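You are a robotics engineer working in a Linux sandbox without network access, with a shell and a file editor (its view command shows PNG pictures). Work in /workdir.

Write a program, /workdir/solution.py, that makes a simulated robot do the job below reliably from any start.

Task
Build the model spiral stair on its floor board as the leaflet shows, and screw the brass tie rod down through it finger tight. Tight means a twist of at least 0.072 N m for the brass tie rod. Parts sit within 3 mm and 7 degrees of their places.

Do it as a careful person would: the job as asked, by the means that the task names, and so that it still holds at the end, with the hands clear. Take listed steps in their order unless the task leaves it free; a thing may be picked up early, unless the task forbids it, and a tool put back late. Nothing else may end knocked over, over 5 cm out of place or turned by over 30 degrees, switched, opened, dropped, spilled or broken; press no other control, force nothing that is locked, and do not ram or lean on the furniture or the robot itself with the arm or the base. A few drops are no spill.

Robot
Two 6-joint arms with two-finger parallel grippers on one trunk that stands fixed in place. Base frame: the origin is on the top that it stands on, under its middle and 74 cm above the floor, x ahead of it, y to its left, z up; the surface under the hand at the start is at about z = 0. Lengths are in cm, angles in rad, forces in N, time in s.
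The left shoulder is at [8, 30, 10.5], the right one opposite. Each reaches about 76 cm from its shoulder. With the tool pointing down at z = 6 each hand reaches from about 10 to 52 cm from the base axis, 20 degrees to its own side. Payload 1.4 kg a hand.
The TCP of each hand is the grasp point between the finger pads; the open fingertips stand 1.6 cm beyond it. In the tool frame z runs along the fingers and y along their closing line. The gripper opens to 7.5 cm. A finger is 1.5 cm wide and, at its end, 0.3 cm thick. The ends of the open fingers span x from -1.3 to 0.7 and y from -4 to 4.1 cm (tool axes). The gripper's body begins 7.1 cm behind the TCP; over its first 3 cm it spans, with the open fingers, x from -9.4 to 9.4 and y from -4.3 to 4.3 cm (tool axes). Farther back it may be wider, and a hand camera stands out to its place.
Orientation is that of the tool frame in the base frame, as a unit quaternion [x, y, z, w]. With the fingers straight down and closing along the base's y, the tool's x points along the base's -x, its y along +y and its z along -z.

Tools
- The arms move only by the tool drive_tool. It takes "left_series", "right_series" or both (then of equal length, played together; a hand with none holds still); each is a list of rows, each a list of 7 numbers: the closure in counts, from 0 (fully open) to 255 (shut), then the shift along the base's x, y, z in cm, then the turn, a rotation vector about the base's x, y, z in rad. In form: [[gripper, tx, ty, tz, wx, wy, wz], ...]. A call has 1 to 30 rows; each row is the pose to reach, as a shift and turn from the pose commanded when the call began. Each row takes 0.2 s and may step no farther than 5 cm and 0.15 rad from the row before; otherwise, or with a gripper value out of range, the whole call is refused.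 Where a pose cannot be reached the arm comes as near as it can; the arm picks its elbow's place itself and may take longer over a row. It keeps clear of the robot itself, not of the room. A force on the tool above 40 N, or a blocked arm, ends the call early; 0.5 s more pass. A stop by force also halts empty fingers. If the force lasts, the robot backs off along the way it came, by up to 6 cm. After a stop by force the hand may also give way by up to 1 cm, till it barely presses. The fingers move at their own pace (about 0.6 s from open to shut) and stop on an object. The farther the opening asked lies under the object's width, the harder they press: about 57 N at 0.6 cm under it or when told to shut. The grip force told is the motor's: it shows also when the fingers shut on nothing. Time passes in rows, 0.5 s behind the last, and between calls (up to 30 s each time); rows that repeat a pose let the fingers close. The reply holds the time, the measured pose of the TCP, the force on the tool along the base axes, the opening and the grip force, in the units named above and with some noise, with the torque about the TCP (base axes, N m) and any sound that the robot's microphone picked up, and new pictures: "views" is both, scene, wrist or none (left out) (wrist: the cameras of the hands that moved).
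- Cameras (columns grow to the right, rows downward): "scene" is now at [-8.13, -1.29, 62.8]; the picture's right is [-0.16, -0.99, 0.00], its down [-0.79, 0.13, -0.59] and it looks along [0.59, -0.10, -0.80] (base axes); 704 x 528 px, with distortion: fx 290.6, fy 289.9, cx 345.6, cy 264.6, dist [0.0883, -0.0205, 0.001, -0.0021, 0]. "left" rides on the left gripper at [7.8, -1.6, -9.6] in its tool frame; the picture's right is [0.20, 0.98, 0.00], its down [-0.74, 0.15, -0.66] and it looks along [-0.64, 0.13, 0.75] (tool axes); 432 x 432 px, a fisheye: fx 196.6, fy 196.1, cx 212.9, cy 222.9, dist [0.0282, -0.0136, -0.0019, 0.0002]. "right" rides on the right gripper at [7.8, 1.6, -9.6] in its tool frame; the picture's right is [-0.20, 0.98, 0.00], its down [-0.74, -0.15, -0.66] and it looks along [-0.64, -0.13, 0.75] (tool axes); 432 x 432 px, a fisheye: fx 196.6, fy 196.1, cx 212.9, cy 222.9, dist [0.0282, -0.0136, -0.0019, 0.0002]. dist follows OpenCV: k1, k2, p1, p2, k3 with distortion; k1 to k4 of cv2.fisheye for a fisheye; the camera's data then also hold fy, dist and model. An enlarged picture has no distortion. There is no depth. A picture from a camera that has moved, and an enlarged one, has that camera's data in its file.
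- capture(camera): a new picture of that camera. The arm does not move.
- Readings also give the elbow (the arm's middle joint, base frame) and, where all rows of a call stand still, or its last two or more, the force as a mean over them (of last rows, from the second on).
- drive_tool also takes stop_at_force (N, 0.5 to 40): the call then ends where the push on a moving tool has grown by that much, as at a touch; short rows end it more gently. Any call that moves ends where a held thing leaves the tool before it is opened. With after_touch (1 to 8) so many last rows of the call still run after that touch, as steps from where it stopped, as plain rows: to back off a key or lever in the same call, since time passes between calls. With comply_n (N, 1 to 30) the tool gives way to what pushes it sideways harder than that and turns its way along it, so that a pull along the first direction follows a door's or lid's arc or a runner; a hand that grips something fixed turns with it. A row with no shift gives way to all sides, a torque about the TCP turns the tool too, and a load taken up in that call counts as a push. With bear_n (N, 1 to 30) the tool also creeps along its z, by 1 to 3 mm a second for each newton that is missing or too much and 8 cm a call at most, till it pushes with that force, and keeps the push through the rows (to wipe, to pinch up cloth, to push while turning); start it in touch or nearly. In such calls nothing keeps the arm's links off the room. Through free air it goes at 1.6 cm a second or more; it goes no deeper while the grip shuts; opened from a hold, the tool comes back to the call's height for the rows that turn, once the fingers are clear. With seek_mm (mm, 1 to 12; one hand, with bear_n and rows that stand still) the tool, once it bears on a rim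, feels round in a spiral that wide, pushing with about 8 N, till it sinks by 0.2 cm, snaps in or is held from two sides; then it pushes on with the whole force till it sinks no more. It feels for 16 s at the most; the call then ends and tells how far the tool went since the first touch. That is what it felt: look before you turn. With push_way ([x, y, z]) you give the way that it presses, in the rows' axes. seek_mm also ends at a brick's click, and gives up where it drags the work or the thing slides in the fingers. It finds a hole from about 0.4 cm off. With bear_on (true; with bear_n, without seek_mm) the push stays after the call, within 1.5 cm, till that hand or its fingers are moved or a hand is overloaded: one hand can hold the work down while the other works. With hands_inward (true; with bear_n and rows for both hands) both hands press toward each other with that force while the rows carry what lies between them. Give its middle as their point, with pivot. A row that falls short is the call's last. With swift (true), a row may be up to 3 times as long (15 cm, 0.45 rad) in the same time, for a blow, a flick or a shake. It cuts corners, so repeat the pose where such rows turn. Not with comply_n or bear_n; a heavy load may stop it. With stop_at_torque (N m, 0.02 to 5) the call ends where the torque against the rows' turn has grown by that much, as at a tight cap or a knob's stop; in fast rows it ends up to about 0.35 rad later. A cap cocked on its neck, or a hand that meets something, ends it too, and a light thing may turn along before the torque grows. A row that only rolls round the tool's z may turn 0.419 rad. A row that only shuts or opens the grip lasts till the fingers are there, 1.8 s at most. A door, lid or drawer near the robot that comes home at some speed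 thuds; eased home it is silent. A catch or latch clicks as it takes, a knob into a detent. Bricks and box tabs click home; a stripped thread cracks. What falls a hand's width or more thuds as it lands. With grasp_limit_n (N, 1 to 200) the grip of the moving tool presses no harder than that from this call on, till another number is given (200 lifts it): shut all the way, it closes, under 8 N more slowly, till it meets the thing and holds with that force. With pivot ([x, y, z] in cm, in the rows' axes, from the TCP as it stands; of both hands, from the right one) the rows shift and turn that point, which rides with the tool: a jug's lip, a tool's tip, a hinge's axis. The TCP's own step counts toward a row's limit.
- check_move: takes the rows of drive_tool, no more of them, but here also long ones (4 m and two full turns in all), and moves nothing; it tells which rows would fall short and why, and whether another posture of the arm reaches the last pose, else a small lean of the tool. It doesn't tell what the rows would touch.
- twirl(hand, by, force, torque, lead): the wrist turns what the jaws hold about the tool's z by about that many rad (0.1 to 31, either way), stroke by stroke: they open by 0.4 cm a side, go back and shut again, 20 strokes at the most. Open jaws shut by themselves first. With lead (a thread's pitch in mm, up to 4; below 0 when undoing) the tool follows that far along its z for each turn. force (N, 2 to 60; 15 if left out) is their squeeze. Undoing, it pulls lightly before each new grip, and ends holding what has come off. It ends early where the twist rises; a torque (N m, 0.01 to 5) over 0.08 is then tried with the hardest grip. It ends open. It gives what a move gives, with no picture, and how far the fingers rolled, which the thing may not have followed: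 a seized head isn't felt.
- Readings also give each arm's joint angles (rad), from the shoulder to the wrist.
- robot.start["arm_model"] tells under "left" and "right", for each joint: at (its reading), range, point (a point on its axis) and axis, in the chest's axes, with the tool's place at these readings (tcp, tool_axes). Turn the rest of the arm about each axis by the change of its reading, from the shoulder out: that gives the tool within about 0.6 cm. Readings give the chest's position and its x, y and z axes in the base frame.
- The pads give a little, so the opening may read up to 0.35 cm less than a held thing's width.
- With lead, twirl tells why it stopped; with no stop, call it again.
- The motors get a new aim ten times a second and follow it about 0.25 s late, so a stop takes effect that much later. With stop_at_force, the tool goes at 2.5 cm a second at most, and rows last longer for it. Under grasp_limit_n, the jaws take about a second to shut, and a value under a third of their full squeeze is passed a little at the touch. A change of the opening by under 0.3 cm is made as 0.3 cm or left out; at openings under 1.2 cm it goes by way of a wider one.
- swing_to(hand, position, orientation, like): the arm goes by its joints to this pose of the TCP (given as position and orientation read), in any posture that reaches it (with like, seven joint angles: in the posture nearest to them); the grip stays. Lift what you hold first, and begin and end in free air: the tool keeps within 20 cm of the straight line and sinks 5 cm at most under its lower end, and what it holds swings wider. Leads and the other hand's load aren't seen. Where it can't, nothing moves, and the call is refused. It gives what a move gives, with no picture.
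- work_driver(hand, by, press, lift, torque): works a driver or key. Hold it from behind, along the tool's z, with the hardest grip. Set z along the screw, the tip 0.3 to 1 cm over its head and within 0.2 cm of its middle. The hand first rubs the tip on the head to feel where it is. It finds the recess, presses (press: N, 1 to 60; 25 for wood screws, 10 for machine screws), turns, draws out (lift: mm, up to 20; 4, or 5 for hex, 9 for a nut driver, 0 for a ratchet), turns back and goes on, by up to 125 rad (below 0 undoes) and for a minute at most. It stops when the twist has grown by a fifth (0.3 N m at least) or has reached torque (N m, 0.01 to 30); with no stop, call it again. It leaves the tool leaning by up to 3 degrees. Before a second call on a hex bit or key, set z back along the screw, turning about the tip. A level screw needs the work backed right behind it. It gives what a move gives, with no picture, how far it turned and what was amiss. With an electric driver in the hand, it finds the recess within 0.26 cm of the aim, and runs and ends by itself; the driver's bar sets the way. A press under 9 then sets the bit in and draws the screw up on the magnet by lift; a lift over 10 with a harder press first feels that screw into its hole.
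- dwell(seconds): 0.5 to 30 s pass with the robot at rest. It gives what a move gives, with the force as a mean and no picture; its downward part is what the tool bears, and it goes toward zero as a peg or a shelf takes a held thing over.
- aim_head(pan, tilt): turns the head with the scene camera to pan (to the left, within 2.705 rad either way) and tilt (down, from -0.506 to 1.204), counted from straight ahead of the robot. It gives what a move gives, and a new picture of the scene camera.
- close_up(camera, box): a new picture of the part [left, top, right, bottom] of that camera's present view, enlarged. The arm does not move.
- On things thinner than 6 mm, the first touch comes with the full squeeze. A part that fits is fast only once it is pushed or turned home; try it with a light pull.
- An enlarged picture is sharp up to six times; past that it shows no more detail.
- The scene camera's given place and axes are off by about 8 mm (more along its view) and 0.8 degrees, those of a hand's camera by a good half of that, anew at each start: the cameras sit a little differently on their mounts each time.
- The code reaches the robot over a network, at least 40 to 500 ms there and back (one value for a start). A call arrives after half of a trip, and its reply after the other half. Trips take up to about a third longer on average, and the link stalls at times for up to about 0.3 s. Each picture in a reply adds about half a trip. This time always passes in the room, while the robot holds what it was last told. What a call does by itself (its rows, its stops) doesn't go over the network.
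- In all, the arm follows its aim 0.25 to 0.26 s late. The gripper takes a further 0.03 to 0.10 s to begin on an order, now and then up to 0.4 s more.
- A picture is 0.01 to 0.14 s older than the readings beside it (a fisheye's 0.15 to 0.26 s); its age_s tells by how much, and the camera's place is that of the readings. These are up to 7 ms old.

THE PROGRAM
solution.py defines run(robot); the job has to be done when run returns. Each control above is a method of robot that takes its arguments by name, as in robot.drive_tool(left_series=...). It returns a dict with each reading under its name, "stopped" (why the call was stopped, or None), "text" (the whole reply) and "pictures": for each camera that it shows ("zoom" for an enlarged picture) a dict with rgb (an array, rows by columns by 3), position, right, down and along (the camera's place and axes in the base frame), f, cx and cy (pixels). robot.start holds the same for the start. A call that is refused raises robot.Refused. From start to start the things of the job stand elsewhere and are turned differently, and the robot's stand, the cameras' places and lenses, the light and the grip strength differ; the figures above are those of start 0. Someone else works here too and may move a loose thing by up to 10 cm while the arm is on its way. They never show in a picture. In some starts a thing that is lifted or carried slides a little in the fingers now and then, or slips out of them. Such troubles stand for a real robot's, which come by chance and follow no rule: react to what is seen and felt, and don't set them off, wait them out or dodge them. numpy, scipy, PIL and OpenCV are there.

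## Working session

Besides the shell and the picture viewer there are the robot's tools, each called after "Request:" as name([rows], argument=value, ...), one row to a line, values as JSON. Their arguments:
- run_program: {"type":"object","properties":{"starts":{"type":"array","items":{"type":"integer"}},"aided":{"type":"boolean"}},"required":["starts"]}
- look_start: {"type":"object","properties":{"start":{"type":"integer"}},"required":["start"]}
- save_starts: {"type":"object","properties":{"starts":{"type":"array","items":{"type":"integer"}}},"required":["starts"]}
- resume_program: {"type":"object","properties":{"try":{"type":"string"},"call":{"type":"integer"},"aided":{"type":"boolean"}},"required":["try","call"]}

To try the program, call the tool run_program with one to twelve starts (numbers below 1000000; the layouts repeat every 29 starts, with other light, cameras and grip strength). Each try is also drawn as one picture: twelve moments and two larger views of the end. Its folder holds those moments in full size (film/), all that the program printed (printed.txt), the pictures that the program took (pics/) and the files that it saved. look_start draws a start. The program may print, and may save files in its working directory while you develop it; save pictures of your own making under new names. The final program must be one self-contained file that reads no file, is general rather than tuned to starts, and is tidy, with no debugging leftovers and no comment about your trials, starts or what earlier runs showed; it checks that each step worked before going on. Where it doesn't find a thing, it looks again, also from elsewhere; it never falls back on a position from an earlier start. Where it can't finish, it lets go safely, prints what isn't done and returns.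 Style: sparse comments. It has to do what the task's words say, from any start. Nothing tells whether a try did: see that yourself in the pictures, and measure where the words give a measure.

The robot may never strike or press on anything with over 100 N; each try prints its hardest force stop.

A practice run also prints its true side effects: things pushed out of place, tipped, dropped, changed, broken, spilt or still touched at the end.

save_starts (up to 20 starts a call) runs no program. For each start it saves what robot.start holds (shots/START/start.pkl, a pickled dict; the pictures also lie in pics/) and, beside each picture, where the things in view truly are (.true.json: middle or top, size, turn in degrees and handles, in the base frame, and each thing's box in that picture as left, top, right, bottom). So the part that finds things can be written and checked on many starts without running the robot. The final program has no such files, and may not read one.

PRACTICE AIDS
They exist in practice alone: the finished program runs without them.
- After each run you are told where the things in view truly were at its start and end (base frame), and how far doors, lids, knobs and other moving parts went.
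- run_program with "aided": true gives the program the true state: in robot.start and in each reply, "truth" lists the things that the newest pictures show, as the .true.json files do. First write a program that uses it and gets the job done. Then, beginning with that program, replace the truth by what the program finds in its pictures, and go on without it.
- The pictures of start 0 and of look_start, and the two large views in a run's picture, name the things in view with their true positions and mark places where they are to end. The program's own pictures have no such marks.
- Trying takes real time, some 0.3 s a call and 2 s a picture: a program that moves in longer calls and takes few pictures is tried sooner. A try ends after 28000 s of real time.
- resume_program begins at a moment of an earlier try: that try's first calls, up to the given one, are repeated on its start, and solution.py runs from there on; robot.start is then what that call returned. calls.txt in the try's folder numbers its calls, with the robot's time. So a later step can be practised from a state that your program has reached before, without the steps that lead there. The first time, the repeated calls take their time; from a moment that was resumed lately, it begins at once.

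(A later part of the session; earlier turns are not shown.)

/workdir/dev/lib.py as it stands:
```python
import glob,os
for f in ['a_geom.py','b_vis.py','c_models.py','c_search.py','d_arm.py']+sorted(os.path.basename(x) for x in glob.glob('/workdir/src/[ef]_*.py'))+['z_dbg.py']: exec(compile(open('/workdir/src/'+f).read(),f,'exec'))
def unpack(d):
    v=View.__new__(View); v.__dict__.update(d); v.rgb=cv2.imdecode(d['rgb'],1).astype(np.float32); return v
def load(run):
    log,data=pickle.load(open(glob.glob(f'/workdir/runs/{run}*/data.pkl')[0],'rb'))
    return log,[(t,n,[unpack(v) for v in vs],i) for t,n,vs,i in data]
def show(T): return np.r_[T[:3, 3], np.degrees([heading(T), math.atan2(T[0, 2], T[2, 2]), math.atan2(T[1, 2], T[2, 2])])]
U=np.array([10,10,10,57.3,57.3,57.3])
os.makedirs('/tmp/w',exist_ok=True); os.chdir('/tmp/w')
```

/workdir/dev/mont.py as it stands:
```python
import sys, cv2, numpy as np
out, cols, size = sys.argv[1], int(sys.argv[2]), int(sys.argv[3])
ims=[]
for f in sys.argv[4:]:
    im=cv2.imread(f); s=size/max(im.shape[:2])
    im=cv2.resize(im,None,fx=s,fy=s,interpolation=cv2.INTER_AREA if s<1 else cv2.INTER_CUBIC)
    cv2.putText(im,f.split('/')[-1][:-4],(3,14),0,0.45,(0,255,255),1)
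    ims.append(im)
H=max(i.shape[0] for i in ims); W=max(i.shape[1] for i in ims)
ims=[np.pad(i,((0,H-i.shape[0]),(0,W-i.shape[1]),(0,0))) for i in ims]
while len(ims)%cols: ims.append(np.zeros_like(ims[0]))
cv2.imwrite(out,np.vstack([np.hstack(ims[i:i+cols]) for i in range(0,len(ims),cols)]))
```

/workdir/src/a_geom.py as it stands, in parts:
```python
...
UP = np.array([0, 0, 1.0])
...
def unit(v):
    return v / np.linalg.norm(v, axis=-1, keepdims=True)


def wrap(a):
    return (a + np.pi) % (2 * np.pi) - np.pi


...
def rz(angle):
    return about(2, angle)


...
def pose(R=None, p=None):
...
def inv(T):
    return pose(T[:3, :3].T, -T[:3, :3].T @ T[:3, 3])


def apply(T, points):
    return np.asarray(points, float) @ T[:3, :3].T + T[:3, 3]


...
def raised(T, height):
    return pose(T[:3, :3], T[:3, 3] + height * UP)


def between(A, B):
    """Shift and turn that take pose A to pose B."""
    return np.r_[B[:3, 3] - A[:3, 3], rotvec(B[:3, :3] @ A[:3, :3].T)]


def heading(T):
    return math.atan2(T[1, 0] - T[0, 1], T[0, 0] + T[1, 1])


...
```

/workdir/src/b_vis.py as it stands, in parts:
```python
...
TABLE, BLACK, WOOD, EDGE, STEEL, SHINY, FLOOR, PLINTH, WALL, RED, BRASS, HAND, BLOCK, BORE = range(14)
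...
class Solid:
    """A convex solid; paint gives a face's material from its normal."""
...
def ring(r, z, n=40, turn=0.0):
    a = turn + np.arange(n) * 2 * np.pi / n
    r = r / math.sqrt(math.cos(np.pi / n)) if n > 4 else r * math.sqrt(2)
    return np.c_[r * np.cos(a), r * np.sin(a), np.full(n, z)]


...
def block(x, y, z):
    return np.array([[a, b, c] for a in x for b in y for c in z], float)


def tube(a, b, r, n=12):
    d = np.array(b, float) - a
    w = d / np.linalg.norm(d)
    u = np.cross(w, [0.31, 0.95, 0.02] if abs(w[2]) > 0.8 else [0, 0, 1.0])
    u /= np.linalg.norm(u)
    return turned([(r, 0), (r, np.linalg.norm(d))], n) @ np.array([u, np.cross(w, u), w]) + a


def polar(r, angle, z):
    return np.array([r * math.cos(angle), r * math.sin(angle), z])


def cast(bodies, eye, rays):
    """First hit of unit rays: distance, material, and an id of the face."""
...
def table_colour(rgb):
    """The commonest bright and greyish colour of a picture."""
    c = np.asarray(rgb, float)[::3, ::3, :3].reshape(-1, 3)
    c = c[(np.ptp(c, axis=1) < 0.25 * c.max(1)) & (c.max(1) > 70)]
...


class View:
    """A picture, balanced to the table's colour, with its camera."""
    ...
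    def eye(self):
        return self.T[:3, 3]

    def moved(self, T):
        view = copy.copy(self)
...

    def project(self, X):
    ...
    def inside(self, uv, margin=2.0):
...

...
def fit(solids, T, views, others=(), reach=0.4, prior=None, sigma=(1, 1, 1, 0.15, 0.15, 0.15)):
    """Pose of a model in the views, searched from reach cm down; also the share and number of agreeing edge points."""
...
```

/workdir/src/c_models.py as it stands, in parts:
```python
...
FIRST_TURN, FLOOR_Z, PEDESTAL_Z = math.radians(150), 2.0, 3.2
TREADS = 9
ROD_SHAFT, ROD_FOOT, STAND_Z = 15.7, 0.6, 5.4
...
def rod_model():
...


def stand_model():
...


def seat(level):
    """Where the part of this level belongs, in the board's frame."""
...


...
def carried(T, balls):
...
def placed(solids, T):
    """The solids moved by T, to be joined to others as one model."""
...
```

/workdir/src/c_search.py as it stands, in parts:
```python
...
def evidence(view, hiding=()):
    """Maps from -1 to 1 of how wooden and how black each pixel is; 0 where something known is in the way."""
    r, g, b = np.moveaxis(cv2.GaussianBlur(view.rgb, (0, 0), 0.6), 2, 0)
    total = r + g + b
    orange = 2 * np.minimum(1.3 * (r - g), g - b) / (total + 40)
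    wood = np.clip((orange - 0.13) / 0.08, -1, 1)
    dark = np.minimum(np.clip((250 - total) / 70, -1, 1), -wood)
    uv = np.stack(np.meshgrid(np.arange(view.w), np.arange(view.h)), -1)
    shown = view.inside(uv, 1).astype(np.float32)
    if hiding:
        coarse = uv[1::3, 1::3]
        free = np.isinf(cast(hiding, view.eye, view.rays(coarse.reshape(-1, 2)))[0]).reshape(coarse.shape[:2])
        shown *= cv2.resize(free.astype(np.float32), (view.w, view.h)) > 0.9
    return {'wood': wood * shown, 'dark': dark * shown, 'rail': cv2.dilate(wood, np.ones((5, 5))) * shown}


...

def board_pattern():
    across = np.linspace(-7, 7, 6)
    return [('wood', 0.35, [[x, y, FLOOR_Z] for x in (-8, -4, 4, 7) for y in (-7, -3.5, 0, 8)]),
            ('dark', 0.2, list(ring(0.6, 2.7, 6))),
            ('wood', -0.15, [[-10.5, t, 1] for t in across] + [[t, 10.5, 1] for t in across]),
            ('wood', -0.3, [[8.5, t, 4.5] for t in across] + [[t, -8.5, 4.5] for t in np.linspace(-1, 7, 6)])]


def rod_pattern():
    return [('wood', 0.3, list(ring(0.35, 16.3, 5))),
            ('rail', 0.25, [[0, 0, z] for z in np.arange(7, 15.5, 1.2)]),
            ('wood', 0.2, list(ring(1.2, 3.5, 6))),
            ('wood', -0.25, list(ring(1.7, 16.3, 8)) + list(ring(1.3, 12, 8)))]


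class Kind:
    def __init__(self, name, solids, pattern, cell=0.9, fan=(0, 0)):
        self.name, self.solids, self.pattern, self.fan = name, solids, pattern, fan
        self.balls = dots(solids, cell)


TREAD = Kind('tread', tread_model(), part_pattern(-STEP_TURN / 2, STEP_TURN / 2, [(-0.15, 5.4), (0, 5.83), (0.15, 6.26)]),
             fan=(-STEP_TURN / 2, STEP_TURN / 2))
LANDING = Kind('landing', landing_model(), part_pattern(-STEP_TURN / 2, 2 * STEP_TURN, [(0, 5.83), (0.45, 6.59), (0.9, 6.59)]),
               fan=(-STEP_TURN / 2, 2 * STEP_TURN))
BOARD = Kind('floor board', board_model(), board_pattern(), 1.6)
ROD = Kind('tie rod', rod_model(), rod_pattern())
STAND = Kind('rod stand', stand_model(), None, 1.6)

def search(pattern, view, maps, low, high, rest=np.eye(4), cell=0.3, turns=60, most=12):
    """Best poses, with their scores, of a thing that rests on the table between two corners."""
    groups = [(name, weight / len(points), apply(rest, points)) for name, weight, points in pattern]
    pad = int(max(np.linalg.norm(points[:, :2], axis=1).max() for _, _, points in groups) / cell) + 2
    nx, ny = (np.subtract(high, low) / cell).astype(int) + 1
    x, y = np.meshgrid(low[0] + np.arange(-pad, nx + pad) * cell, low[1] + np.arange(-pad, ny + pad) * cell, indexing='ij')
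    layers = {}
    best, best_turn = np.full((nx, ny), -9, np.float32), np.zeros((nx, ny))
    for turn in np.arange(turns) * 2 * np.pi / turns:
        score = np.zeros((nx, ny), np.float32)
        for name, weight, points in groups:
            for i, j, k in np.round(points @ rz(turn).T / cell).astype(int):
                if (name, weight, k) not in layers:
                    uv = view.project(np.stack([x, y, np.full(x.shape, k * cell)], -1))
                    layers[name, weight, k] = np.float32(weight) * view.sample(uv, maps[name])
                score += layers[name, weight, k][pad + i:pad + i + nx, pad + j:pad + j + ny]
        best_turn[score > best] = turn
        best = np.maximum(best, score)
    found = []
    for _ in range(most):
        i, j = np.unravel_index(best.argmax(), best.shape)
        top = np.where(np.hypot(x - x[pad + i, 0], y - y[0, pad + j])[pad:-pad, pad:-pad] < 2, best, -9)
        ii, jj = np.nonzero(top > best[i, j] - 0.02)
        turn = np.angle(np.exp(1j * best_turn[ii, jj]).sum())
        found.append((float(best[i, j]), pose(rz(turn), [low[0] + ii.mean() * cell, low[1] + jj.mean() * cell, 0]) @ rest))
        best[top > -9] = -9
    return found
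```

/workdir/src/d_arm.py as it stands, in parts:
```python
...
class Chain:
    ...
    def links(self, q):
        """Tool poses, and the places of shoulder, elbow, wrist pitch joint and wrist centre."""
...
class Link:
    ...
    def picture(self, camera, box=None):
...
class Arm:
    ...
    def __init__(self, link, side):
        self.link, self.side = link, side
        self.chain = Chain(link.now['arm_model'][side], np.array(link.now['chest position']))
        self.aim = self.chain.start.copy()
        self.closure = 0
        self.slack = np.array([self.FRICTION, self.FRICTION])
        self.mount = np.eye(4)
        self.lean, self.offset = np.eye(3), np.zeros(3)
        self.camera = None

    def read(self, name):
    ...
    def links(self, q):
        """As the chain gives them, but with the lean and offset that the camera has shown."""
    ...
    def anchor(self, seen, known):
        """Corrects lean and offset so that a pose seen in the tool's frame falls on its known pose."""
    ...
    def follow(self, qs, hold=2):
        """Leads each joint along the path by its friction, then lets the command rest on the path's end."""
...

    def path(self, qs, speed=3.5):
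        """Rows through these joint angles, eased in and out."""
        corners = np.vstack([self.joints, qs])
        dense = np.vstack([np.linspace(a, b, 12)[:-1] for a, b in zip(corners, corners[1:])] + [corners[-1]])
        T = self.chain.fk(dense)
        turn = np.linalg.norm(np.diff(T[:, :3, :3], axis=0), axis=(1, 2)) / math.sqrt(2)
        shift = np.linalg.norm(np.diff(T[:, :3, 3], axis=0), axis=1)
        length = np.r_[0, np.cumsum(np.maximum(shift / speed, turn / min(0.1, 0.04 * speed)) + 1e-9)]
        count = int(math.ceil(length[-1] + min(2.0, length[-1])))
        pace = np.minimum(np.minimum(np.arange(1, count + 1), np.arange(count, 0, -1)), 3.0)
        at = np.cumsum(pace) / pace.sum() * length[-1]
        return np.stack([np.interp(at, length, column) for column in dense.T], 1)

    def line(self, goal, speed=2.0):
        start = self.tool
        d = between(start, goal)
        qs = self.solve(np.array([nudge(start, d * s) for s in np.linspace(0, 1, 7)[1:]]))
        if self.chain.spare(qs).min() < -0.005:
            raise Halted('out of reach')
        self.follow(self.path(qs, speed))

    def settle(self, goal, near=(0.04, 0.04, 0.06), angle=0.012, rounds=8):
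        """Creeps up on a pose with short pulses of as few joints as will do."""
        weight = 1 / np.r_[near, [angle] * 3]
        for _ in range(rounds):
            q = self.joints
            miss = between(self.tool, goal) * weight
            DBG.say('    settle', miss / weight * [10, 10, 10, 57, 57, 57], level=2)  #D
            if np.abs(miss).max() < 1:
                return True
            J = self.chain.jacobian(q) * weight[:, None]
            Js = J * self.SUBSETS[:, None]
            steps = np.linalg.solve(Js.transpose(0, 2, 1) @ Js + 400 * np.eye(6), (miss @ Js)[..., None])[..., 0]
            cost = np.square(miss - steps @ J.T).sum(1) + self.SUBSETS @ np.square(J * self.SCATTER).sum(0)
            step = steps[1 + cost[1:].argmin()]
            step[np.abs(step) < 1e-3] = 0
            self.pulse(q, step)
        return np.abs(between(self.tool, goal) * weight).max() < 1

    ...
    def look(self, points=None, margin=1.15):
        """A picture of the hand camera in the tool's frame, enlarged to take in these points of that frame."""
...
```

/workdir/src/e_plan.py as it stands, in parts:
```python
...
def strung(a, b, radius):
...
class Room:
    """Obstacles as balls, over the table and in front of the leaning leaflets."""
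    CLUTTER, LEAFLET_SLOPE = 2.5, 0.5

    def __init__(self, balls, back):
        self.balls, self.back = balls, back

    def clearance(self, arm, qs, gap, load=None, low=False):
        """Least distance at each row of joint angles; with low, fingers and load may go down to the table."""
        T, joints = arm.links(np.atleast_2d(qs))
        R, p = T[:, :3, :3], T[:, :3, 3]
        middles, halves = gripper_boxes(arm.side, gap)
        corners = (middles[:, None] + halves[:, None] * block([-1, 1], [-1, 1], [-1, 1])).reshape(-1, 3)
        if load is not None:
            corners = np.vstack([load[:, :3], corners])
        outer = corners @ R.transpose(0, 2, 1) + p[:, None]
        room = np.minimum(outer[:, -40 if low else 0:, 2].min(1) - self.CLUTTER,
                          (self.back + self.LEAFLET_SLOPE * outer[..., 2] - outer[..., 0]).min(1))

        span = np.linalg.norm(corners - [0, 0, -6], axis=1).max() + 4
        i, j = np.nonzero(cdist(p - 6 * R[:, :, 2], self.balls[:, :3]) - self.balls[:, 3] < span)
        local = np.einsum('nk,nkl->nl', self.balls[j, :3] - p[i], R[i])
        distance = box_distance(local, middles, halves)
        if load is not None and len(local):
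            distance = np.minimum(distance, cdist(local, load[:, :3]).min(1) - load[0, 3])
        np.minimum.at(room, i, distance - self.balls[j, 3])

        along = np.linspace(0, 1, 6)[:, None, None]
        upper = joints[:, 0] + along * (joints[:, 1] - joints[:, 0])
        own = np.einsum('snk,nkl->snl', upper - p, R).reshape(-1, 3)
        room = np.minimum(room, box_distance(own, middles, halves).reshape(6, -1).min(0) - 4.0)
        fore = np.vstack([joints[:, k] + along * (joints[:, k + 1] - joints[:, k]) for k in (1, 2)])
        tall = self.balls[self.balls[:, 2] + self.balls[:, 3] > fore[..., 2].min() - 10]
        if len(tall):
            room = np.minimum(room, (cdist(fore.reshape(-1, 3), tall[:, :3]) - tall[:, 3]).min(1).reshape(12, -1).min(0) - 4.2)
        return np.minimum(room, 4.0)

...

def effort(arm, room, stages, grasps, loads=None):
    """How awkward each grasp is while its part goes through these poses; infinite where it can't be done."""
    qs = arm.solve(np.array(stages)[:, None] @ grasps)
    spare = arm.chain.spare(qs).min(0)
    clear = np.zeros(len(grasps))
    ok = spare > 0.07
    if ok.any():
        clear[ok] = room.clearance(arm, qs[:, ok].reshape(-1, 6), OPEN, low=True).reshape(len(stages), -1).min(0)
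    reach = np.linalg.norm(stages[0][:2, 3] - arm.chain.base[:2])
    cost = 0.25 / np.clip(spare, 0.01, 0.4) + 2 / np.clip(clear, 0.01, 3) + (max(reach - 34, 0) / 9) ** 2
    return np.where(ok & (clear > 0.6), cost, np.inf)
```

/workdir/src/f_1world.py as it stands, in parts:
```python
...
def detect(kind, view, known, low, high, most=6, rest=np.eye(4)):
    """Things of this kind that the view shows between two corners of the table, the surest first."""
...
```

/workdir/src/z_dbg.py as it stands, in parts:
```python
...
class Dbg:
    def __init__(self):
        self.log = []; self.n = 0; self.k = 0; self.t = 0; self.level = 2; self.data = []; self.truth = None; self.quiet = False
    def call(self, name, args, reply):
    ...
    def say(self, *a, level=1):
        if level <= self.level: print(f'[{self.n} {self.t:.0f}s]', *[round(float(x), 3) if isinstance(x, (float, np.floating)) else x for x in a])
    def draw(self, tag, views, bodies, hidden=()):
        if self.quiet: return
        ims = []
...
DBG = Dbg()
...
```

View /tmp/w/m.jpg

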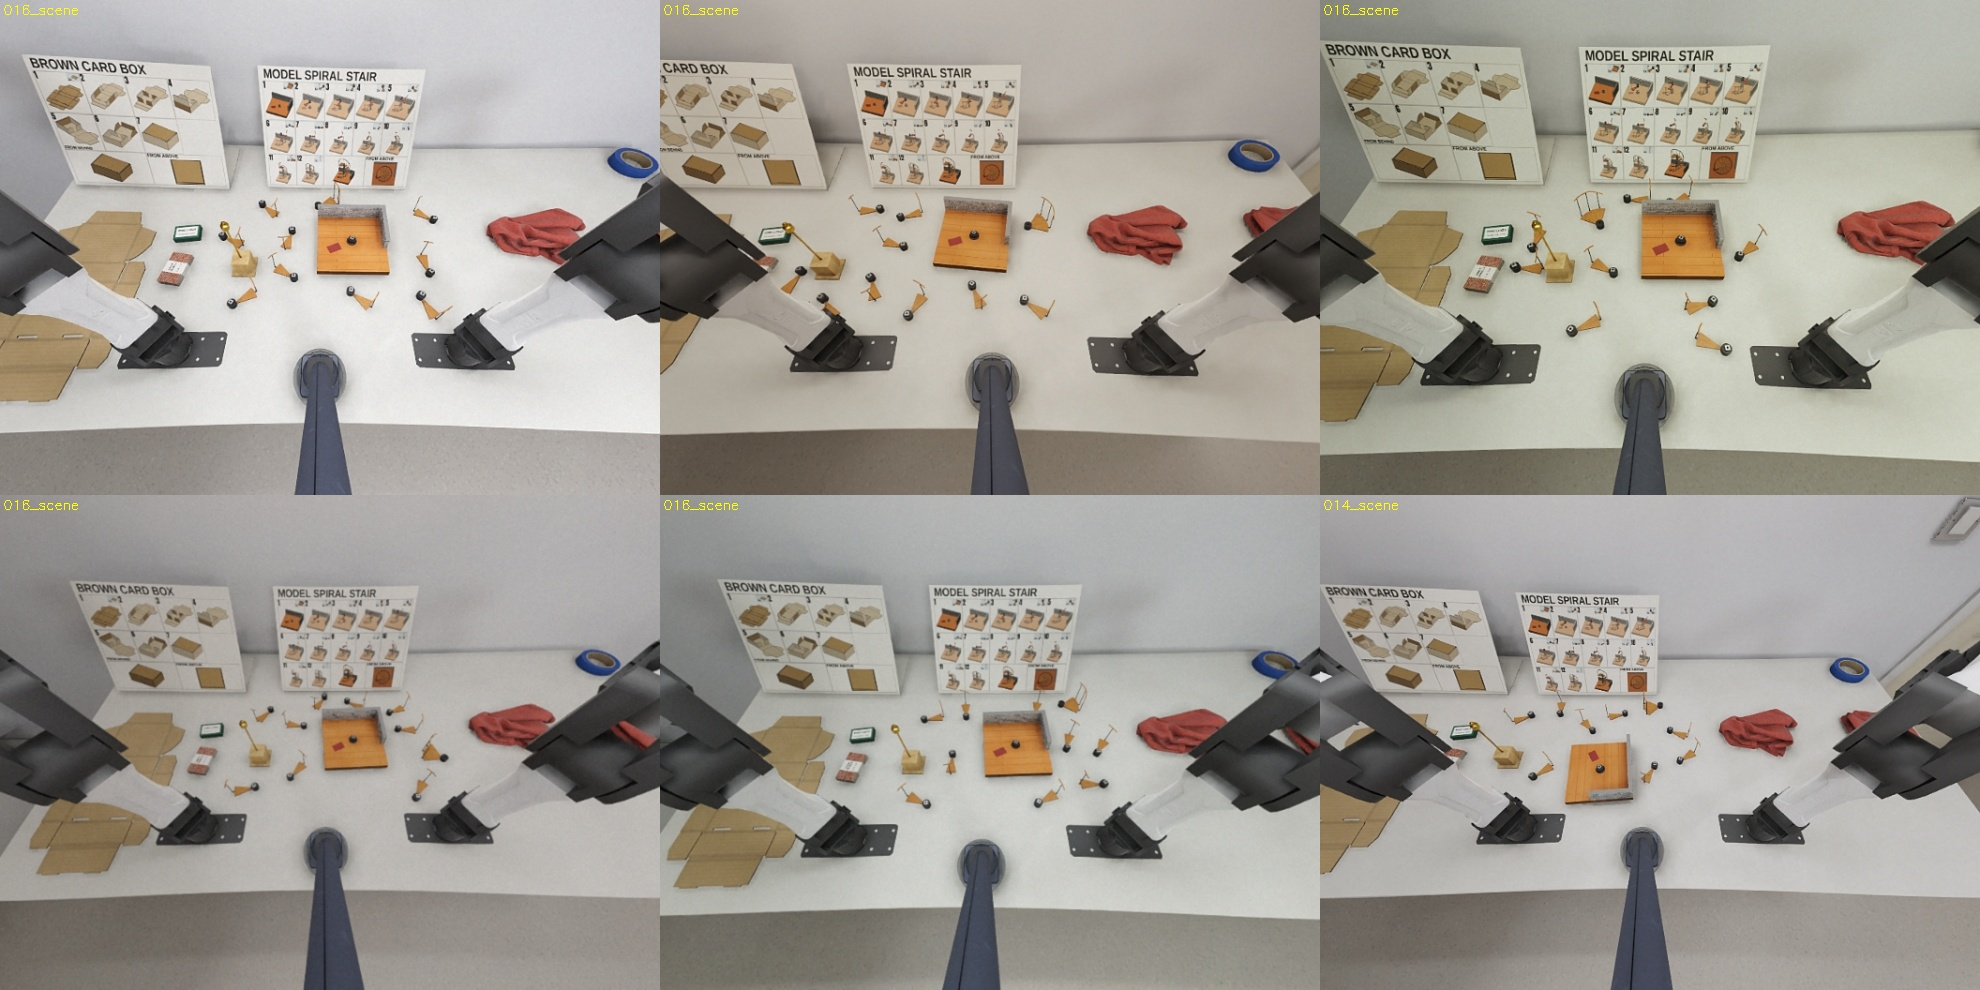

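```bash
cd /workdir; cat runs/008_start10/pics/013_zoom.json 2>/dev/null | head -c 900; ls runs/008_start10/pics runs/008_start11/pics | tr '\n' ' '; cat runs/008_start10/printed.txt | tail -20; cat runs/008_start11/printed.txt | tail; python3 - <<'E'
import json
for s in range(12):
    t=json.load(open(f'/workdir/shots/{s}/pics/000_scene.true.json'))['things']
    print(s,[(x['name'][6:11],x['centre'][:2],x['yaw']) for x in t if x['name'] in('stair floor board','stair landing','brass tie rod')])
E
```

```text
runs/008_start10/pics: 000_left.json 000_left.png 000_right.json 000_right.png 000_scene.json 000_scene.png 001_left.json 001_left.png 003_left.json 003_left.png 004_zoom.json 004_zoom.png 007_right.json 007_right.png 009_right.json 009_right.png 010_zoom.json 010_zoom.png 013_scene.json 013_scene.png 014_scene.json 014_scene.png 015_zoom.json 015_zoom.png  runs/008_start11/pics: 000_left.json 000_left.png 000_right.json 000_right.png 000_scene.json 000_scene.png 001_left.json 001_left.png 003_left.json 003_left.png 004_zoom.json 004_zoom.png 007_right.json 007_right.png 009_right.json 009_right.png 010_zoom.json 010_zoom.png 013_scene.json 013_scene.png 014_scene.json 014_scene.png 015_zoom.json 015_zoom.png [1 0s] mount left [ 0.47 -0.49 -0.93  0.06  0.17  0.01] 0.977
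[4 1s] mount left [ 0.03  0.07 -0.02  0.05  0.26  0.13] 0.877
[6 6s] mount right [-0.47 -0.07  0.18 -0.18  0.15  0.09] 0.99
[9 8s] mount right [ 0.02  0.02 -0.03 -0.16  0.19  0.15] 0.828
[13 14s]    detect floor board 0.895 [ 20.89  12.29   0.71 -60.59  -0.05  -0.82] 0.166 219
[13 14s]    detect floor board 0.516 [ 19.38  12.63  -1.47 -85.76   0.57  -1.43] 0.349 508
real 15.679300308227539
Traceback (most recent call last):
  File "solution.py", line 1140, in run
    print('BOARD', show(world.board.T), 'ROD', world.rod and show(world.rod.T))
                        ^^^^^^^^^^^^^
AttributeError: 'NoneType' object has no attribute 'T'
real 16.62772250175476
Traceback (most recent call last):
  File "solution.py", line 1140, in run
    print('BOARD', show(world.board.T), 'ROD', world.rod and show(world.rod.T))
                        ^^^^^^^^^^^^^
AttributeError: 'NoneType' object has no attribute 'T'
0 [('floor', [32.5, -8.0], -90.0), ('landi', [47.1, -1.9], -101.0), ('tie r', [25.4, 19.1], 90.0)]
1 [('floor', [34.3, 4.5], -96.0), ('landi', [40.4, -12.4], -91.0), ('tie r', [25.4, 39.1], 90.0)]
2 [('floor', [32.5, -8.0], -90.0), ('landi', [40.6, 13.5], 7.0), ('tie r', [25.4, 19.1], 90.0)]
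3 [('floor', [35.0, -8.5], -89.0), ('landi', [49.4, -27.6], -117.0), ('tie r', [25.4, 19.1], 90.0)]
4 [('floor', [32.5, 12.0], -90.0), ('landi', [50.0, -5.6], -96.0), ('tie r', [25.4, 39.1], 90.0)]
5 [('floor', [27.6, -9.7], -85.0), ('landi', [49.7, -30.2], -93.0), ('tie r', [25.4, 19.1], 90.0)]
6 [('floor', [32.3, 15.0], -87.0), ('landi', [42.9, -12.0], -100.0), ('tie r', [25.4, 39.1], 90.0)]
7 [('floor', [30.6, -11.7], -90.0), ('landi', [44.6, -27.9], 171.0), ('tie r', [20.4, 19.1], 90.0)]
8 [('floor', [30.8, -8.4], -87.0), ('landi', [26.3, -31.4], 36.0), ('tie r', [25.4, 19.1], 90.0)]
9 [('floor', [31.1, -9.3], -88.0), ('landi', [48.6, -28.1], -112.0), ('tie r', [25.4, 19.1], 90.0)]
10 [('floor', [21.4, 12.1], -176.0), ('landi', [46.1, -3.2], 76.0), ('tie r', [25.4, 39.1], 90.0)]
11 [('floor', [32.5, -8.0], -90.0), ('landi', [48.0, -18.1], -141.0), ('tie r', [25.4, 19.1], 90.0)]
```

```bash
cd /workdir; cat runs/008_start10/pics/015_zoom.json | head -c 600; cat >> dev/lib.py <<'E'
import json
from PIL import Image
def rawpic(path):
    p=json.load(open(path+'.json')); p=p.get('camera',p) if isinstance(p.get('camera'),dict) else p
    p['rgb']=np.array(Image.open(path+'.png').convert('RGB')); return p
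def pic(run,name,cam='scene'):
    d=glob.glob(f'/workdir/runs/{run}')[0]+'/pics/'
    return View(rawpic(d+name),table_colour(rawpic(d+'000_'+cam)['rgb']))
def truth(s): return json.load(open(f'/workdir/shots/{s}/pics/000_scene.true.json'))['things']
E
python3 dev/mont.py /tmp/w/m.jpg 2 700 runs/008_start10/pics/015_zoom.png runs/008_start11/pics/015_zoom.png runs/008_start0/pics/025_zoom.png runs/008_start1/pics/025_zoom.png; ls runs/008_start1/pics | tail -12
```

```text
{"position": [-8.48, 0.01, 62.29], "right": [0.0015, -1.0, 0.0], "down": [-0.8422, -0.0013, -0.5392], "along": [0.5392, 0.0008, -0.8422], "f": 1269.9, "cx": 606.9, "cy": 109.7, "age_s": 0.023}020_zoom.json
020_zoom.png
021_zoom.json
021_zoom.png
022_zoom.json
022_zoom.png
023_zoom.json
023_zoom.png
024_zoom.json
024_zoom.png
025_zoom.json
025_zoom.png
```

View /tmp/w/m.jpg

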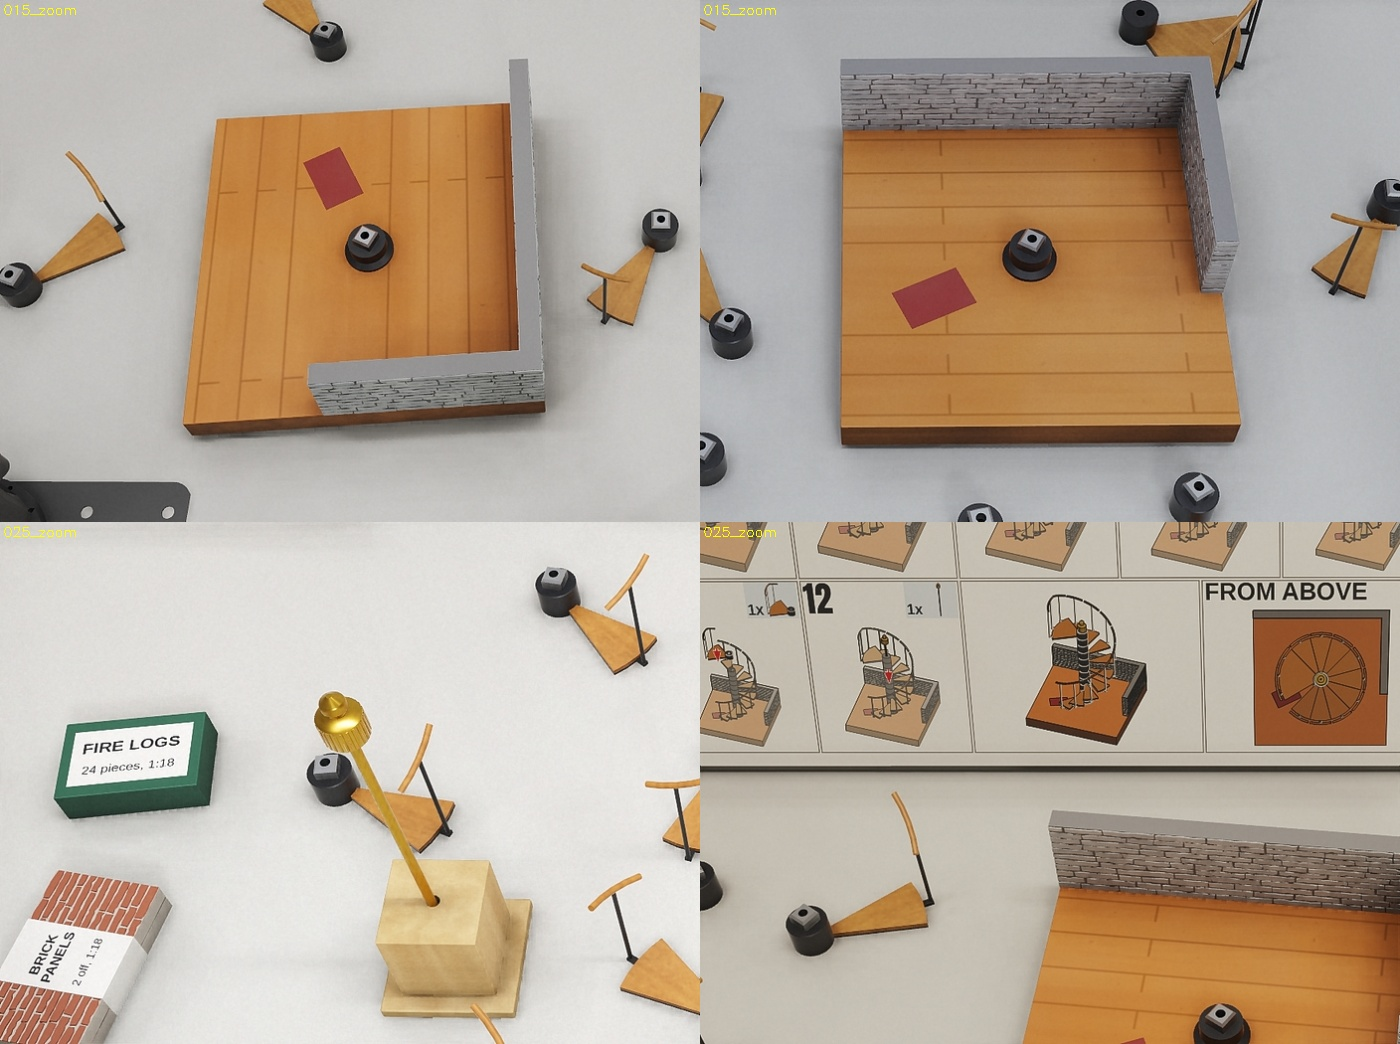

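```bash
cd /workdir; python3 - <<'E'
import re
s=open('src/c_search.py').read()
s=s.replace('''    """Maps from -1 to 1 of how wooden and how black each pixel is; 0 where something known is in the way."""''','''    """Maps from -1 to 1 of what each pixel looks like; 0 where something known is in the way."""''')
s=s.replace('''    uv = np.stack(np.meshgrid(np.arange(view.w), np.arange(view.h)), -1)
    shown''','''    red = np.clip(((r - g - 2 * np.abs(g - b)) / (total + 40) - 0.08) / 0.06, -1, 1)
    yellow = np.minimum(np.clip(((g - b - 1.25 * (r - g)) / (total + 40) - 0.005) / 0.02, -1, 1),
                        np.clip(((r - b) / (total + 40) - 0.09) / 0.04, -1, 1))
    uv = np.stack(np.meshgrid(np.arange(view.w), np.arange(view.h)), -1)
    shown''')
s=s.replace('''    return {'wood': wood * shown, 'dark': dark * shown, 'rail': cv2.dilate(wood, np.ones((5, 5))) * shown}''','''    maps = {'wood': wood, 'dark': dark, 'red': red, 'yellow': yellow, 'rail': cv2.dilate(wood, np.ones((5, 5)))}
    return {name: values * shown for name, values in maps.items()}''')
a=s.index('def board_pattern'); b=s.index('class Kind')
s=s[:a]+'''def board_pattern():
    across = np.linspace(-8, 8, 6)
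    return [('wood', 0.3, [[x, y, FLOOR_Z] for x in (-8.2, -4, 4, 7) for y in (-7, -3.5, 0, 8.2)]),
            ('dark', 0.15, list(ring(0.6, 2.7, 6))),
            ('red', 0.15, [polar(r, math.radians(115), FLOOR_Z) for r in (4.2, 5.1, 6)]),
            ('wood', -0.2, [[-10.2, t, 0.5] for t in across] + [[t, 10.2, 0.5] for t in across]),
            ('wood', -0.2, [[8.5, t, 5] for t in across] + [[t, -8.5, 5] for t in np.linspace(-1, 7, 6)])]


def rack_pattern():
    return [('yellow', 0.2, list(ring(0.3, 16.3, 5))),
            ('rail', 0.15, [[0, 0, z] for z in np.arange(7, 15.5, 1.2)]),
            ('yellow', 0.3, list(ring(1.4, STAND_Z - 0.3, 4, np.pi / 4)) + list(ring(2.3, 0.5, 4, np.pi / 4))),
            ('yellow', -0.35, list(ring(1.7, 16.3, 8)) + list(ring(1.3, 12, 6)) + list(ring(4.2, 0, 8)))]


'''+s[b:]
s=s.replace('''ROD = Kind('tie rod', rod_model(), rod_pattern())
STAND = Kind('rod stand', stand_model(), None, 1.6)''','''ROD = Kind('tie rod', rod_model(), None)
STAND = Kind('rod stand', stand_model(), None, 1.6)
RACK = Kind('rod in its stand', STAND.solids + placed(ROD.solids, pose(None, ROD_FOOT * UP)), rack_pattern(), 1.6)''')
s=s.replace('''        ii, jj = np.nonzero(top > best[i, j] - 0.02)
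''','''        ii, jj = np.nonzero((top > best[i, j] - 0.02) & (np.abs(wrap(best_turn - best_turn[i, j])) < 0.3))
''')
open('src/c_search.py','w').write(s)
E
cat > /tmp/w/t1.py <<'E'
exec(open('/workdir/dev/lib.py').read())
import time
DBG.level=1
LOW,HIGH=np.array([0,-50]),np.array([54,52])
for s in range(12):
    run=f'008_start{s}'
    whole=pic(run,'014_scene'); close=pic(run,'015_zoom')
    tr={x['name']:x for x in truth(s)}
    maps=evidence(whole)
    t0=time.time()
    g=search(BOARD.pattern,whole,maps,LOW+9,HIGH-9,cell=0.6,most=2)
    f=detect(BOARD,close,[],g[0][1][:2,3]-3,g[0][1][:2,3]+3,2)
    print(s,'board',[(round(a,2),show(T)[[0,1,3]]) for a,T in g],[(round(a,2),show(T)) for a,T in f[:1]],tr['stair floor board']['centre'],tr['stair floor board']['yaw']+90)
    g=search(RACK.pattern,whole,maps,LOW,HIGH,turns=20,most=3)
    print('   rack',[(round(a,2),show(T)[[0,1,3]]) for a,T in g],tr['brass tie rod']['centre'],round(time.time()-t0,1))
E
python3 /tmp/w/t1.py
```

```text
0 board [(0.92, array([32.1, -7.4, -6. ])), (0.4, array([34. , -6.4, 18. ]))] [(np.float64(1.94), array([31.77, -7.22,  0.98, -0.16,  0.07, -1.34]))] [32.5, -8.0, 3.2] 0.0
   rack [(0.81, array([25.8, 20.2,  0. ])), (0.58, array([  23.7,   19. , -162. ])), (0.54, array([ 27.6,  21.4, -54. ]))] [25.4, 19.1, 9.6] 0.3
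1 board [(0.88, array([33.6,  2.8, -6. ])), (0.4, array([ 30.6, -40.4, -48. ]))] [(np.float64(1.96), array([34.72,  2.56, -1.13, -6.46,  0.22,  0.82]))] [34.3, 4.5, 3.2] -6.0
   rack [(0.76, array([ 25.35,  36.4 , -90.  ])), (0.5, array([  26.4,   38.2, -126. ])), (0.38, array([ 23.85,  34.75, -54.  ]))] [25.4, 39.1, 9.6] 0.4
2 board [(0.88, array([32.1, -8.6, -6. ])), (0.34, array([33.6, -7.4, 18. ]))] [(np.float64(1.92), array([31.58, -8.39,  0.91, -0.5 ,  0.24,  0.2 ]))] [32.5, -8.0, 3.2] 0.0
   rack [(0.83, array([25.2, 19. ,  0. ])), (0.53, array([ 27. ,  19.9, -72. ])), (0.52, array([23.4, 18.1, 18. ]))] [25.4, 19.1, 9.6] 0.5
3 board [(0.92, array([34.8, -9.8,  0. ])), (0.39, array([36.6, -8.6, 18. ]))] [(np.float64(1.99), array([34.98, -9.83,  0.14,  0.52, -0.1 ,  0.18]))] [35.0, -8.5, 3.2] 1.0
   rack [(0.66, array([ 25.65,  17.8 , -90.  ])), (0.44, array([ 23.1,  16.9, -72. ])), (0.44, array([ 53.25,  37.6 , 180.  ]))] [25.4, 19.1, 9.6] 0.6
4 board [(0.88, array([31.5, 12.4,  0. ])), (0.43, array([  32.1 ,  -26.68, -153.  ]))] [(np.float64(1.91), array([31.53, 12.06,  0.07, -0.21,  0.35, -0.45]))] [32.5, 12.0, 3.2] 0.0
   rack [(0.72, array([ 24.75,  39.4 , -90.  ])), (0.48, array([ 26.1,  41.2, -36. ])), (0.35, array([ 23.4,  37.6, -54. ]))] [25.4, 39.1, 9.6] 0.2
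5 board [(0.85, array([27. , -8.9,  6. ])), (0.37, array([ 25.2,  -9.8, -24. ]))] [(np.float64(1.84), array([27.7 , -8.96, -0.93,  5.15, -0.32, -0.74]))] [27.6, -9.7, 3.2] 5.0
   rack [(0.74, array([ 24.9,  19.6, 180. ])), (0.46, array([  23.55,   48.25, -108.  ])), (0.38, array([ 22.2,  46.3, -36. ]))] [25.4, 19.1, 9.6] 0.3
6 board [(0.82, array([32.1, 14.2,  3. ])), (0.4, array([  29.4,  -40.4, -168. ]))] [(np.float64(1.93), array([32.61, 14.59, -0.75,  1.51, -0.21, -0.21]))] [32.3, 15.0, 3.2] 3.0
   rack [(0.68, array([ 25.8,  38.5, -90. ])), (0.41, array([ 27.3,  40. , 144. ])), (0.27, array([24.15, 36.55, 36.  ]))] [25.4, 39.1, 9.6] 0.3
7 board [(0.96, array([ 31.2, -11.6,  -6. ])), (0.36, array([ 33. , -10.4,  24. ]))] [(np.float64(1.99), array([ 30.68, -11.46,   0.83,   0.38,  -0.7 ,   0.12]))] [30.6, -11.7, 3.2] 0.0
   rack [(0.77, array([ 20.7,  19.6, 180. ])), (0.52, array([ 51.9,  41.2, 180. ])), (0.5, array([ 18.9,  18.4, -36. ]))] [20.4, 19.1, 9.6] 0.3
8 board [(0.85, array([30.9, -8.6,  3. ])), (0.35, array([ 29.4,  -9.8, -24. ]))] [(np.float64(1.92), array([30.95, -8.78,  0.38,  2.97, -0.5 , -0.27]))] [30.8, -8.4, 3.2] 3.0
   rack [(0.58, array([ 25.8,  18.7, -90. ])), (0.44, array([ 54. ,  38.5, 108. ])), (0.41, array([ 7.9, 49. , 72. ]))] [25.4, 19.1, 9.6] 0.3
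9 board [(0.83, array([29.4, -8.6,  0. ])), (0.41, array([31.2, -7.4, 18. ]))] [(np.float64(1.96), array([30.59, -8.91, -1.7 ,  2.1 ,  0.74, -0.01]))] [31.1, -9.3, 3.2] 2.0
   rack [(0.63, array([ 24.3,  19. , 180. ])), (0.5, array([54. , 39.1,  0. ])), (0.48, array([ 50.4,  37.3, 108. ]))] [25.4, 19.1, 9.6] 0.3
10 board [(0.76, array([ 21. ,  12.4, -84. ])), (0.4, array([ 29.1, -35.6, -51. ]))] [(np.float64(1.76), array([ 21.94,  12.79,  -1.39, -85.8 ,  -0.  ,  -1.15]))] [21.4, 12.1, 3.2] -86.0
   rack [(0.76, array([ 25.35,  39.1 , -90.  ])), (0.54, array([ 26.7,  40.6, 144. ])), (0.38, array([ 23.4,  37. , 144. ]))] [25.4, 39.1, 9.6] 0.2
11 board [(0.86, array([31.2, -6.8,  0. ])), (0.42, array([33. , -5.6, 18. ]))] [(np.float64(1.96), array([32.71, -7.16, -1.68,  0.45,  0.59,  0.11]))] [32.5, -8.0, 3.2] 0.0
   rack [(0.71, array([24.6, 19.3,  0. ])), (0.47, array([  53.4,   39.4, -162. ])), (0.43, array([ 50.9,  38.6, 108. ]))] [25.4, 19.1, 9.6] 0.4
```

```bash
cd /workdir; cat > src/f_1world.py <<'E'
# ---------------------------------------------------------------- what stands where

class Thing:
    def __init__(self, kind, T, quality=0.0):
        self.kind, self.T, self.quality = kind, T, quality
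        self.failures = 0

    @property
    def body(self):
        return self.kind.solids, self.T

    @property
    def balls(self):
        return carried(self.T, self.kind.balls)

    def distance(self, other):
        return np.linalg.norm(self.T[:2, 3] - other.T[:2, 3])


def upright(T, z=0.0):
    return pose(rz(heading(T)), [T[0, 3], T[1, 3], z])


def detect(kinds, view, hiding, low, high, most=7, solids=None):
    """Things of these kinds that the view shows between two corners of the table, the surest first."""
    maps, found = evidence(view, hiding), []
    for kind in kinds:
        for score, T in search(kind.pattern, view, maps, low, high, most=most):
            if score > 0.4:
                T, share, agree = fit(solids or kind.solids, T, [view], hiding, 1.0 if kind is BOARD else 0.5,
                                      sigma=(1, 1, 0.5, 0.03, 0.03, 0.2))
                DBG.say('   detect', kind.name, score, show(T), share, agree, level=2)  #D
                if share > 0.6 and agree > 30 and share + score > 1.25:
                    found.append(Thing(kind, T, share + score))
    found.sort(key=lambda f: -f.quality)
    return [f for i, f in enumerate(found) if all(f.distance(g) > 2.2 for g in found[:i])]


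class World:
    """The board, the stack on it (in the board's frame), the loose parts and the rod."""
    LOW, HIGH = np.array([0, -50]), np.array([54, 52])
    CELLS = np.array([[x, y, 0.5] for x in range(4, 54, 2) for y in range(-48, 52, 2)])

    def __init__(self, link):
        self.link = link
        self.arms = [Arm(link, side) for side in ('left', 'right')]
        self.board = self.rod = self.stand = None
        self.stack, self.parts = [], []
        self.back = 46.0
        self.unseen = np.ones(len(self.CELLS))
        self.scene_fix = np.eye(4)

    def stacked(self, levels=None):
        """The parts on the board; with levels, as they will stand when there are so many."""
        poses = self.stack if levels is None else [seat(k) for k in range(levels)]
        return [Thing(TREAD if k < TREADS else LANDING, self.board.T @ T) for k, T in enumerate(poses)]

    def stair_model(self):
        return BOARD.solids + [s for k, T in enumerate(self.stack) for s in placed((TREAD if k < TREADS else LANDING).solids, T)]

    def fixed(self, levels=None):
        return [t for t in (self.board, self.rod, self.stand) if t] + (self.stacked(levels) if self.board else [])

    def things(self, skip=None):
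        return [t for t in self.fixed() + self.parts if t is not skip]

    def missing(self, kind):
        return (TREADS if kind is TREAD else 1) - sum(t.kind is kind for t in self.things())

    def room(self, arm, things, alone=False):
        balls = [t.balls for t in things] + [strung([0, 0, 3], [0, 0, 55], 3.3), np.c_[ring(3, 1.5, 10), np.full(10, 2)]]
        for other in self.arms:
            balls.append(strung(other.chain.base + UP, other.chain.base + 9 * UP, 4.5))
            if other is not arm and not alone:
                T, joints = other.links(other.joints)
                line = np.vstack([joints, apply(T, [[-4.4, 0, -7], [0, 0, -1]])])
                balls += [strung(a, b, 5.0) for a, b in zip(line, line[1:])]
                balls.append(strung(*apply(T, [[0, 0, -12], [8, 0, -10]]), 3))
        self.back = max([self.back] + [t.balls[:, 0].max() + 0.8 for t in self.things()])
        return Room(np.vstack(balls), self.back)

    def arm_bodies(self):
        bodies = []
        for arm in self.arms:
            T, joints = arm.links(arm.joints)
            line = np.vstack([arm.chain.base, joints, apply(T, [[-4.4, 0, -9]])])
            bodies += [([Solid(tube(a, b, 4.2), HAND) for a, b in zip(line, line[1:])], np.eye(4)), (arm.body()[0], T)]
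        return bodies

    def scene(self, whole=None, points=None):
        """A picture of the scene camera; given a whole one, an enlarged one that takes in the points."""
        box = None
        if whole is not None:
            uv, size = whole.project(points), np.array([whole.w, whole.h])
            half = size * np.clip((np.ptp(uv, axis=0) / size).max(), 1 / 6, 1) / 2
            middle = np.clip((uv.min(0) + uv.max(0)) / 2, half, size - half)
            box = np.r_[middle - half, middle + half]
        return self.link.picture('scene', box).moved(self.scene_fix)

    def pick_out(self, kind, whole, hiding, solids=None):
        """One large thing anywhere on the table, from the scene camera."""
        for score, guess in search(kind.pattern, whole, evidence(whole, hiding), self.LOW, self.HIGH, cell=0.4, most=3):
            close = self.scene(whole, apply(guess, block([-11, 11], [-11, 11], [0, 14])))
            for found in detect([kind], close, hiding, guess[:2, 3] - 3, guess[:2, 3] + 3, 1, solids):
                DBG.say(kind.name, show(found.T), found.quality)  #D
                DBG.draw('find', [close], [(solids or kind.solids, found.T)])  #D
                return found.T
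        return None

    def find_board(self, whole):
        T = self.pick_out(BOARD, whole, self.arm_bodies(), self.stair_model())
        if T is not None:
            self.board = Thing(BOARD, upright(T))
            self.scene_fix = raised(self.scene_fix, -T[2, 3])
        return T is not None

    def find_rod(self, whole):
        T = self.pick_out(RACK, whole, self.arm_bodies() + [self.board.body])
        if T is not None:
            self.rod, self.stand = Thing(ROD, upright(T, ROD_FOOT)), Thing(STAND, upright(T))
        return T is not None

    def find_parts(self, whole):
        """Forgets the loose parts and finds them anew in enlarged pictures of the scene camera."""
        hiding = self.arm_bodies() + [t.body for t in self.fixed()]
        kinds = [TREAD, LANDING] if len(self.stack) < TREADS else [LANDING]
        found = []
        xs, ys = np.linspace(self.LOW[0], self.HIGH[0], 3), np.linspace(self.LOW[1], self.HIGH[1], 4)
        for (x0, x1), (y0, y1) in itertools.product(zip(xs, xs[1:]), zip(ys, ys[1:])):
            view = self.scene(whole, block([x0 - 3, x1 + 3], [y0 - 3, y1 + 3], [0, 7]))
            found += detect(kinds, view, hiding, (x0 - 1, y0 - 1), (x1 + 1, y1 + 1))
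        self.parts = []
        for f in sorted(found, key=lambda f: -f.quality):
            if all(f.distance(p) > 2.2 for p in self.parts) and self.missing(f.kind) > 0:
                self.parts.append(Thing(f.kind, upright(f.T), f.quality))
        self.unseen = np.exp(-np.square(np.linalg.norm(self.CELLS - self.board.T[:3, 3], axis=1) / 30))
        self.unseen *= np.abs(apply(inv(self.board.T), self.CELLS)).max(1) > 9.5
        self.unseen *= 1 - 0.97 * self.shown(whole, hiding, self.CELLS)

    @staticmethod
    def shown(view, hiding, cells):
        """How well, from 0 to 1, the view would show a part at each of these places."""
        points = (cells[:, None] + np.vstack([np.zeros(3), ring(2.5, 0, 5)])).reshape(-1, 3)
        rays = points - view.eye
        free = view.inside(view.project(points), 6) & (rays @ view.T[:3, 2] > 0)
        free[free] = cast(hiding, view.eye, unit(rays[free]))[0] > np.linalg.norm(rays[free], axis=1) - 0.3
        sharp = np.clip((40 - np.linalg.norm(cells - view.eye, axis=1)) / 12, 0, 1) if view.fisheye else 1
        return free.reshape(len(cells), -1).mean(1) ** 3 * sharp

    def glance(self, arm, centre, span=14, target=None):
        """Looks at the table with a hand camera; corrects the arm by the parts known, and the parts by the picture."""
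        local = arm.look()
        tool = arm.tool
        hiding = [(arm.body()[0], tool)] + [t.body for t in self.fixed()]
        found = detect([TREAD, LANDING], local.moved(tool), hiding, centre - span, centre + span)
        pairs = [(p, f, p.T[:2, 3] - f.T[:2, 3]) for f in found for p in self.parts
                 if f.kind is p.kind and abs(wrap(heading(f.T) - heading(p.T))) < 0.15 and f.distance(p) < 2.2]
        if pairs:
            p, f, _ = max(pairs, key=lambda a: sum(np.linalg.norm(a[2] - b[2]) < 1.2 for b in pairs)
                          + 0.5 * (a[0] is target) - 0.01 * np.linalg.norm(a[1].T[:3, 3] - tool[:3, 3]))
            DBG.say('glance innovation', between(f.T, p.T) * U, len(found), len(pairs))  #D
            arm.anchor(inv(tool) @ f.T, p.T)
        view, seen = local.moved(arm.tool), []
        for f in found:
            T = arm.tool @ inv(tool) @ f.T
            T[:3, 3] = view.eye + (T[:3, 3] - view.eye) * view.eye[2] / (view.eye[2] - T[2, 3])
            f.T = upright(T)
            same = [p for p in self.parts if p not in seen and p.distance(f) < 2.5]
            if not same and self.missing(f.kind) <= 0:
                same = [p for p in self.parts if p not in seen and p.kind is f.kind and p.distance(f) < 14
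                        and all(p.distance(g) > 2.5 for g in found)]
            if same:
                part = min(same, key=f.distance)
                if part.kind is f.kind or f.quality > part.quality:
                    if part.distance(f) > 0.8:  #D
                        DBG.say('part moved', show(part.T), show(f.T))  #D
                    part.kind, part.T = f.kind, f.T
                    seen.append(part)
            elif self.missing(f.kind) > 0:
                DBG.say('new part', f.kind.name, show(f.T), f.quality)  #D
                self.parts.append(f)
                seen.append(f)
        DBG.draw('glance', [view], [p.body for p in seen], [(arm.body()[0], arm.tool)])  #D
        near = np.abs(self.CELLS[:, :2] - centre).max(1) < span
        self.unseen[near] *= 1 - 0.9 * self.shown(view, hiding, self.CELLS[near])
        return seen
E
python3 - <<'E'
s=open('/workdir/src/d_arm.py').read()
old=s[s.index('    def path(self'):s.index('        dense = np.vstack')]
s=s.replace(old,'''    def path(self, corners, speed):
        """Rows through these joint angles, eased in and out."""
        corners = np.array(corners)
''')
s=s.replace('''        self.follow(self.path(qs, speed))
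''','''        self.follow(self.path(np.vstack([self.joints, qs]), speed))

    def travel(self, corners, speed=3.5):
        corners = [self.joints] + list(corners)
        self.follow(np.vstack([self.path(leg, speed) for leg in zip(corners, corners[1:])]))
''')
s=s.replace("def settle(self, goal, near=(0.04, 0.04, 0.06), angle=0.012, rounds=8):","def settle(self, goal, near=(0.05, 0.05, 0.07), angle=0.014, rounds=5):")
s=s.replace('''        self.lean, self.offset = np.eye(3), np.zeros(3)
        self.camera = None
''','''        self.lean, self.offset = np.eye(3), np.zeros(3)
        self.camera = self.at_stair = None
''')
open('/workdir/src/d_arm.py','w').write(s)
s=open('/workdir/src/e_plan.py').read()
s=s.replace("    CLUTTER, LEAFLET_SLOPE = 2.5, 0.5\n","    CLUTTER, RAILS, LEAFLET_SLOPE = 2.5, 6.5, 0.5\n")
s=s.replace("outer[:, -40 if low else 0:, 2].min(1) - self.CLUTTER,","outer[:, -40 if low else 0:, 2].min(1) - (self.CLUTTER if low else self.RAILS),")
s=s.replace("def effort(arm, room, stages, grasps, loads=None):","def effort(arm, room, stages, grasps):")
open('/workdir/src/e_plan.py','w').write(s)
s=open('/workdir/src/z_dbg.py').read()
s=s.replace('''        if level <= self.level: print(f'[{self.n} {self.t:.0f}s]', *[round(float(x), 3) if isinstance(x, (float, np.floating)) else x for x in a])''','''        if level <= self.level:
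            if self.out is None: self.out = open('log.txt', 'w', buffering=1)
            print(f'[{self.n} {self.t:.0f}s]', *[round(float(x), 3) if isinstance(x, (float, np.floating)) else x for x in a], file=self.out)''')
s=s.replace("self.quiet = False","self.quiet = False; self.out = None")
open('/workdir/src/z_dbg.py','w').write(s)
E
echo "import sys; DBG.out=sys.stdout" >> dev/lib.py
```

```text
(no output)
```

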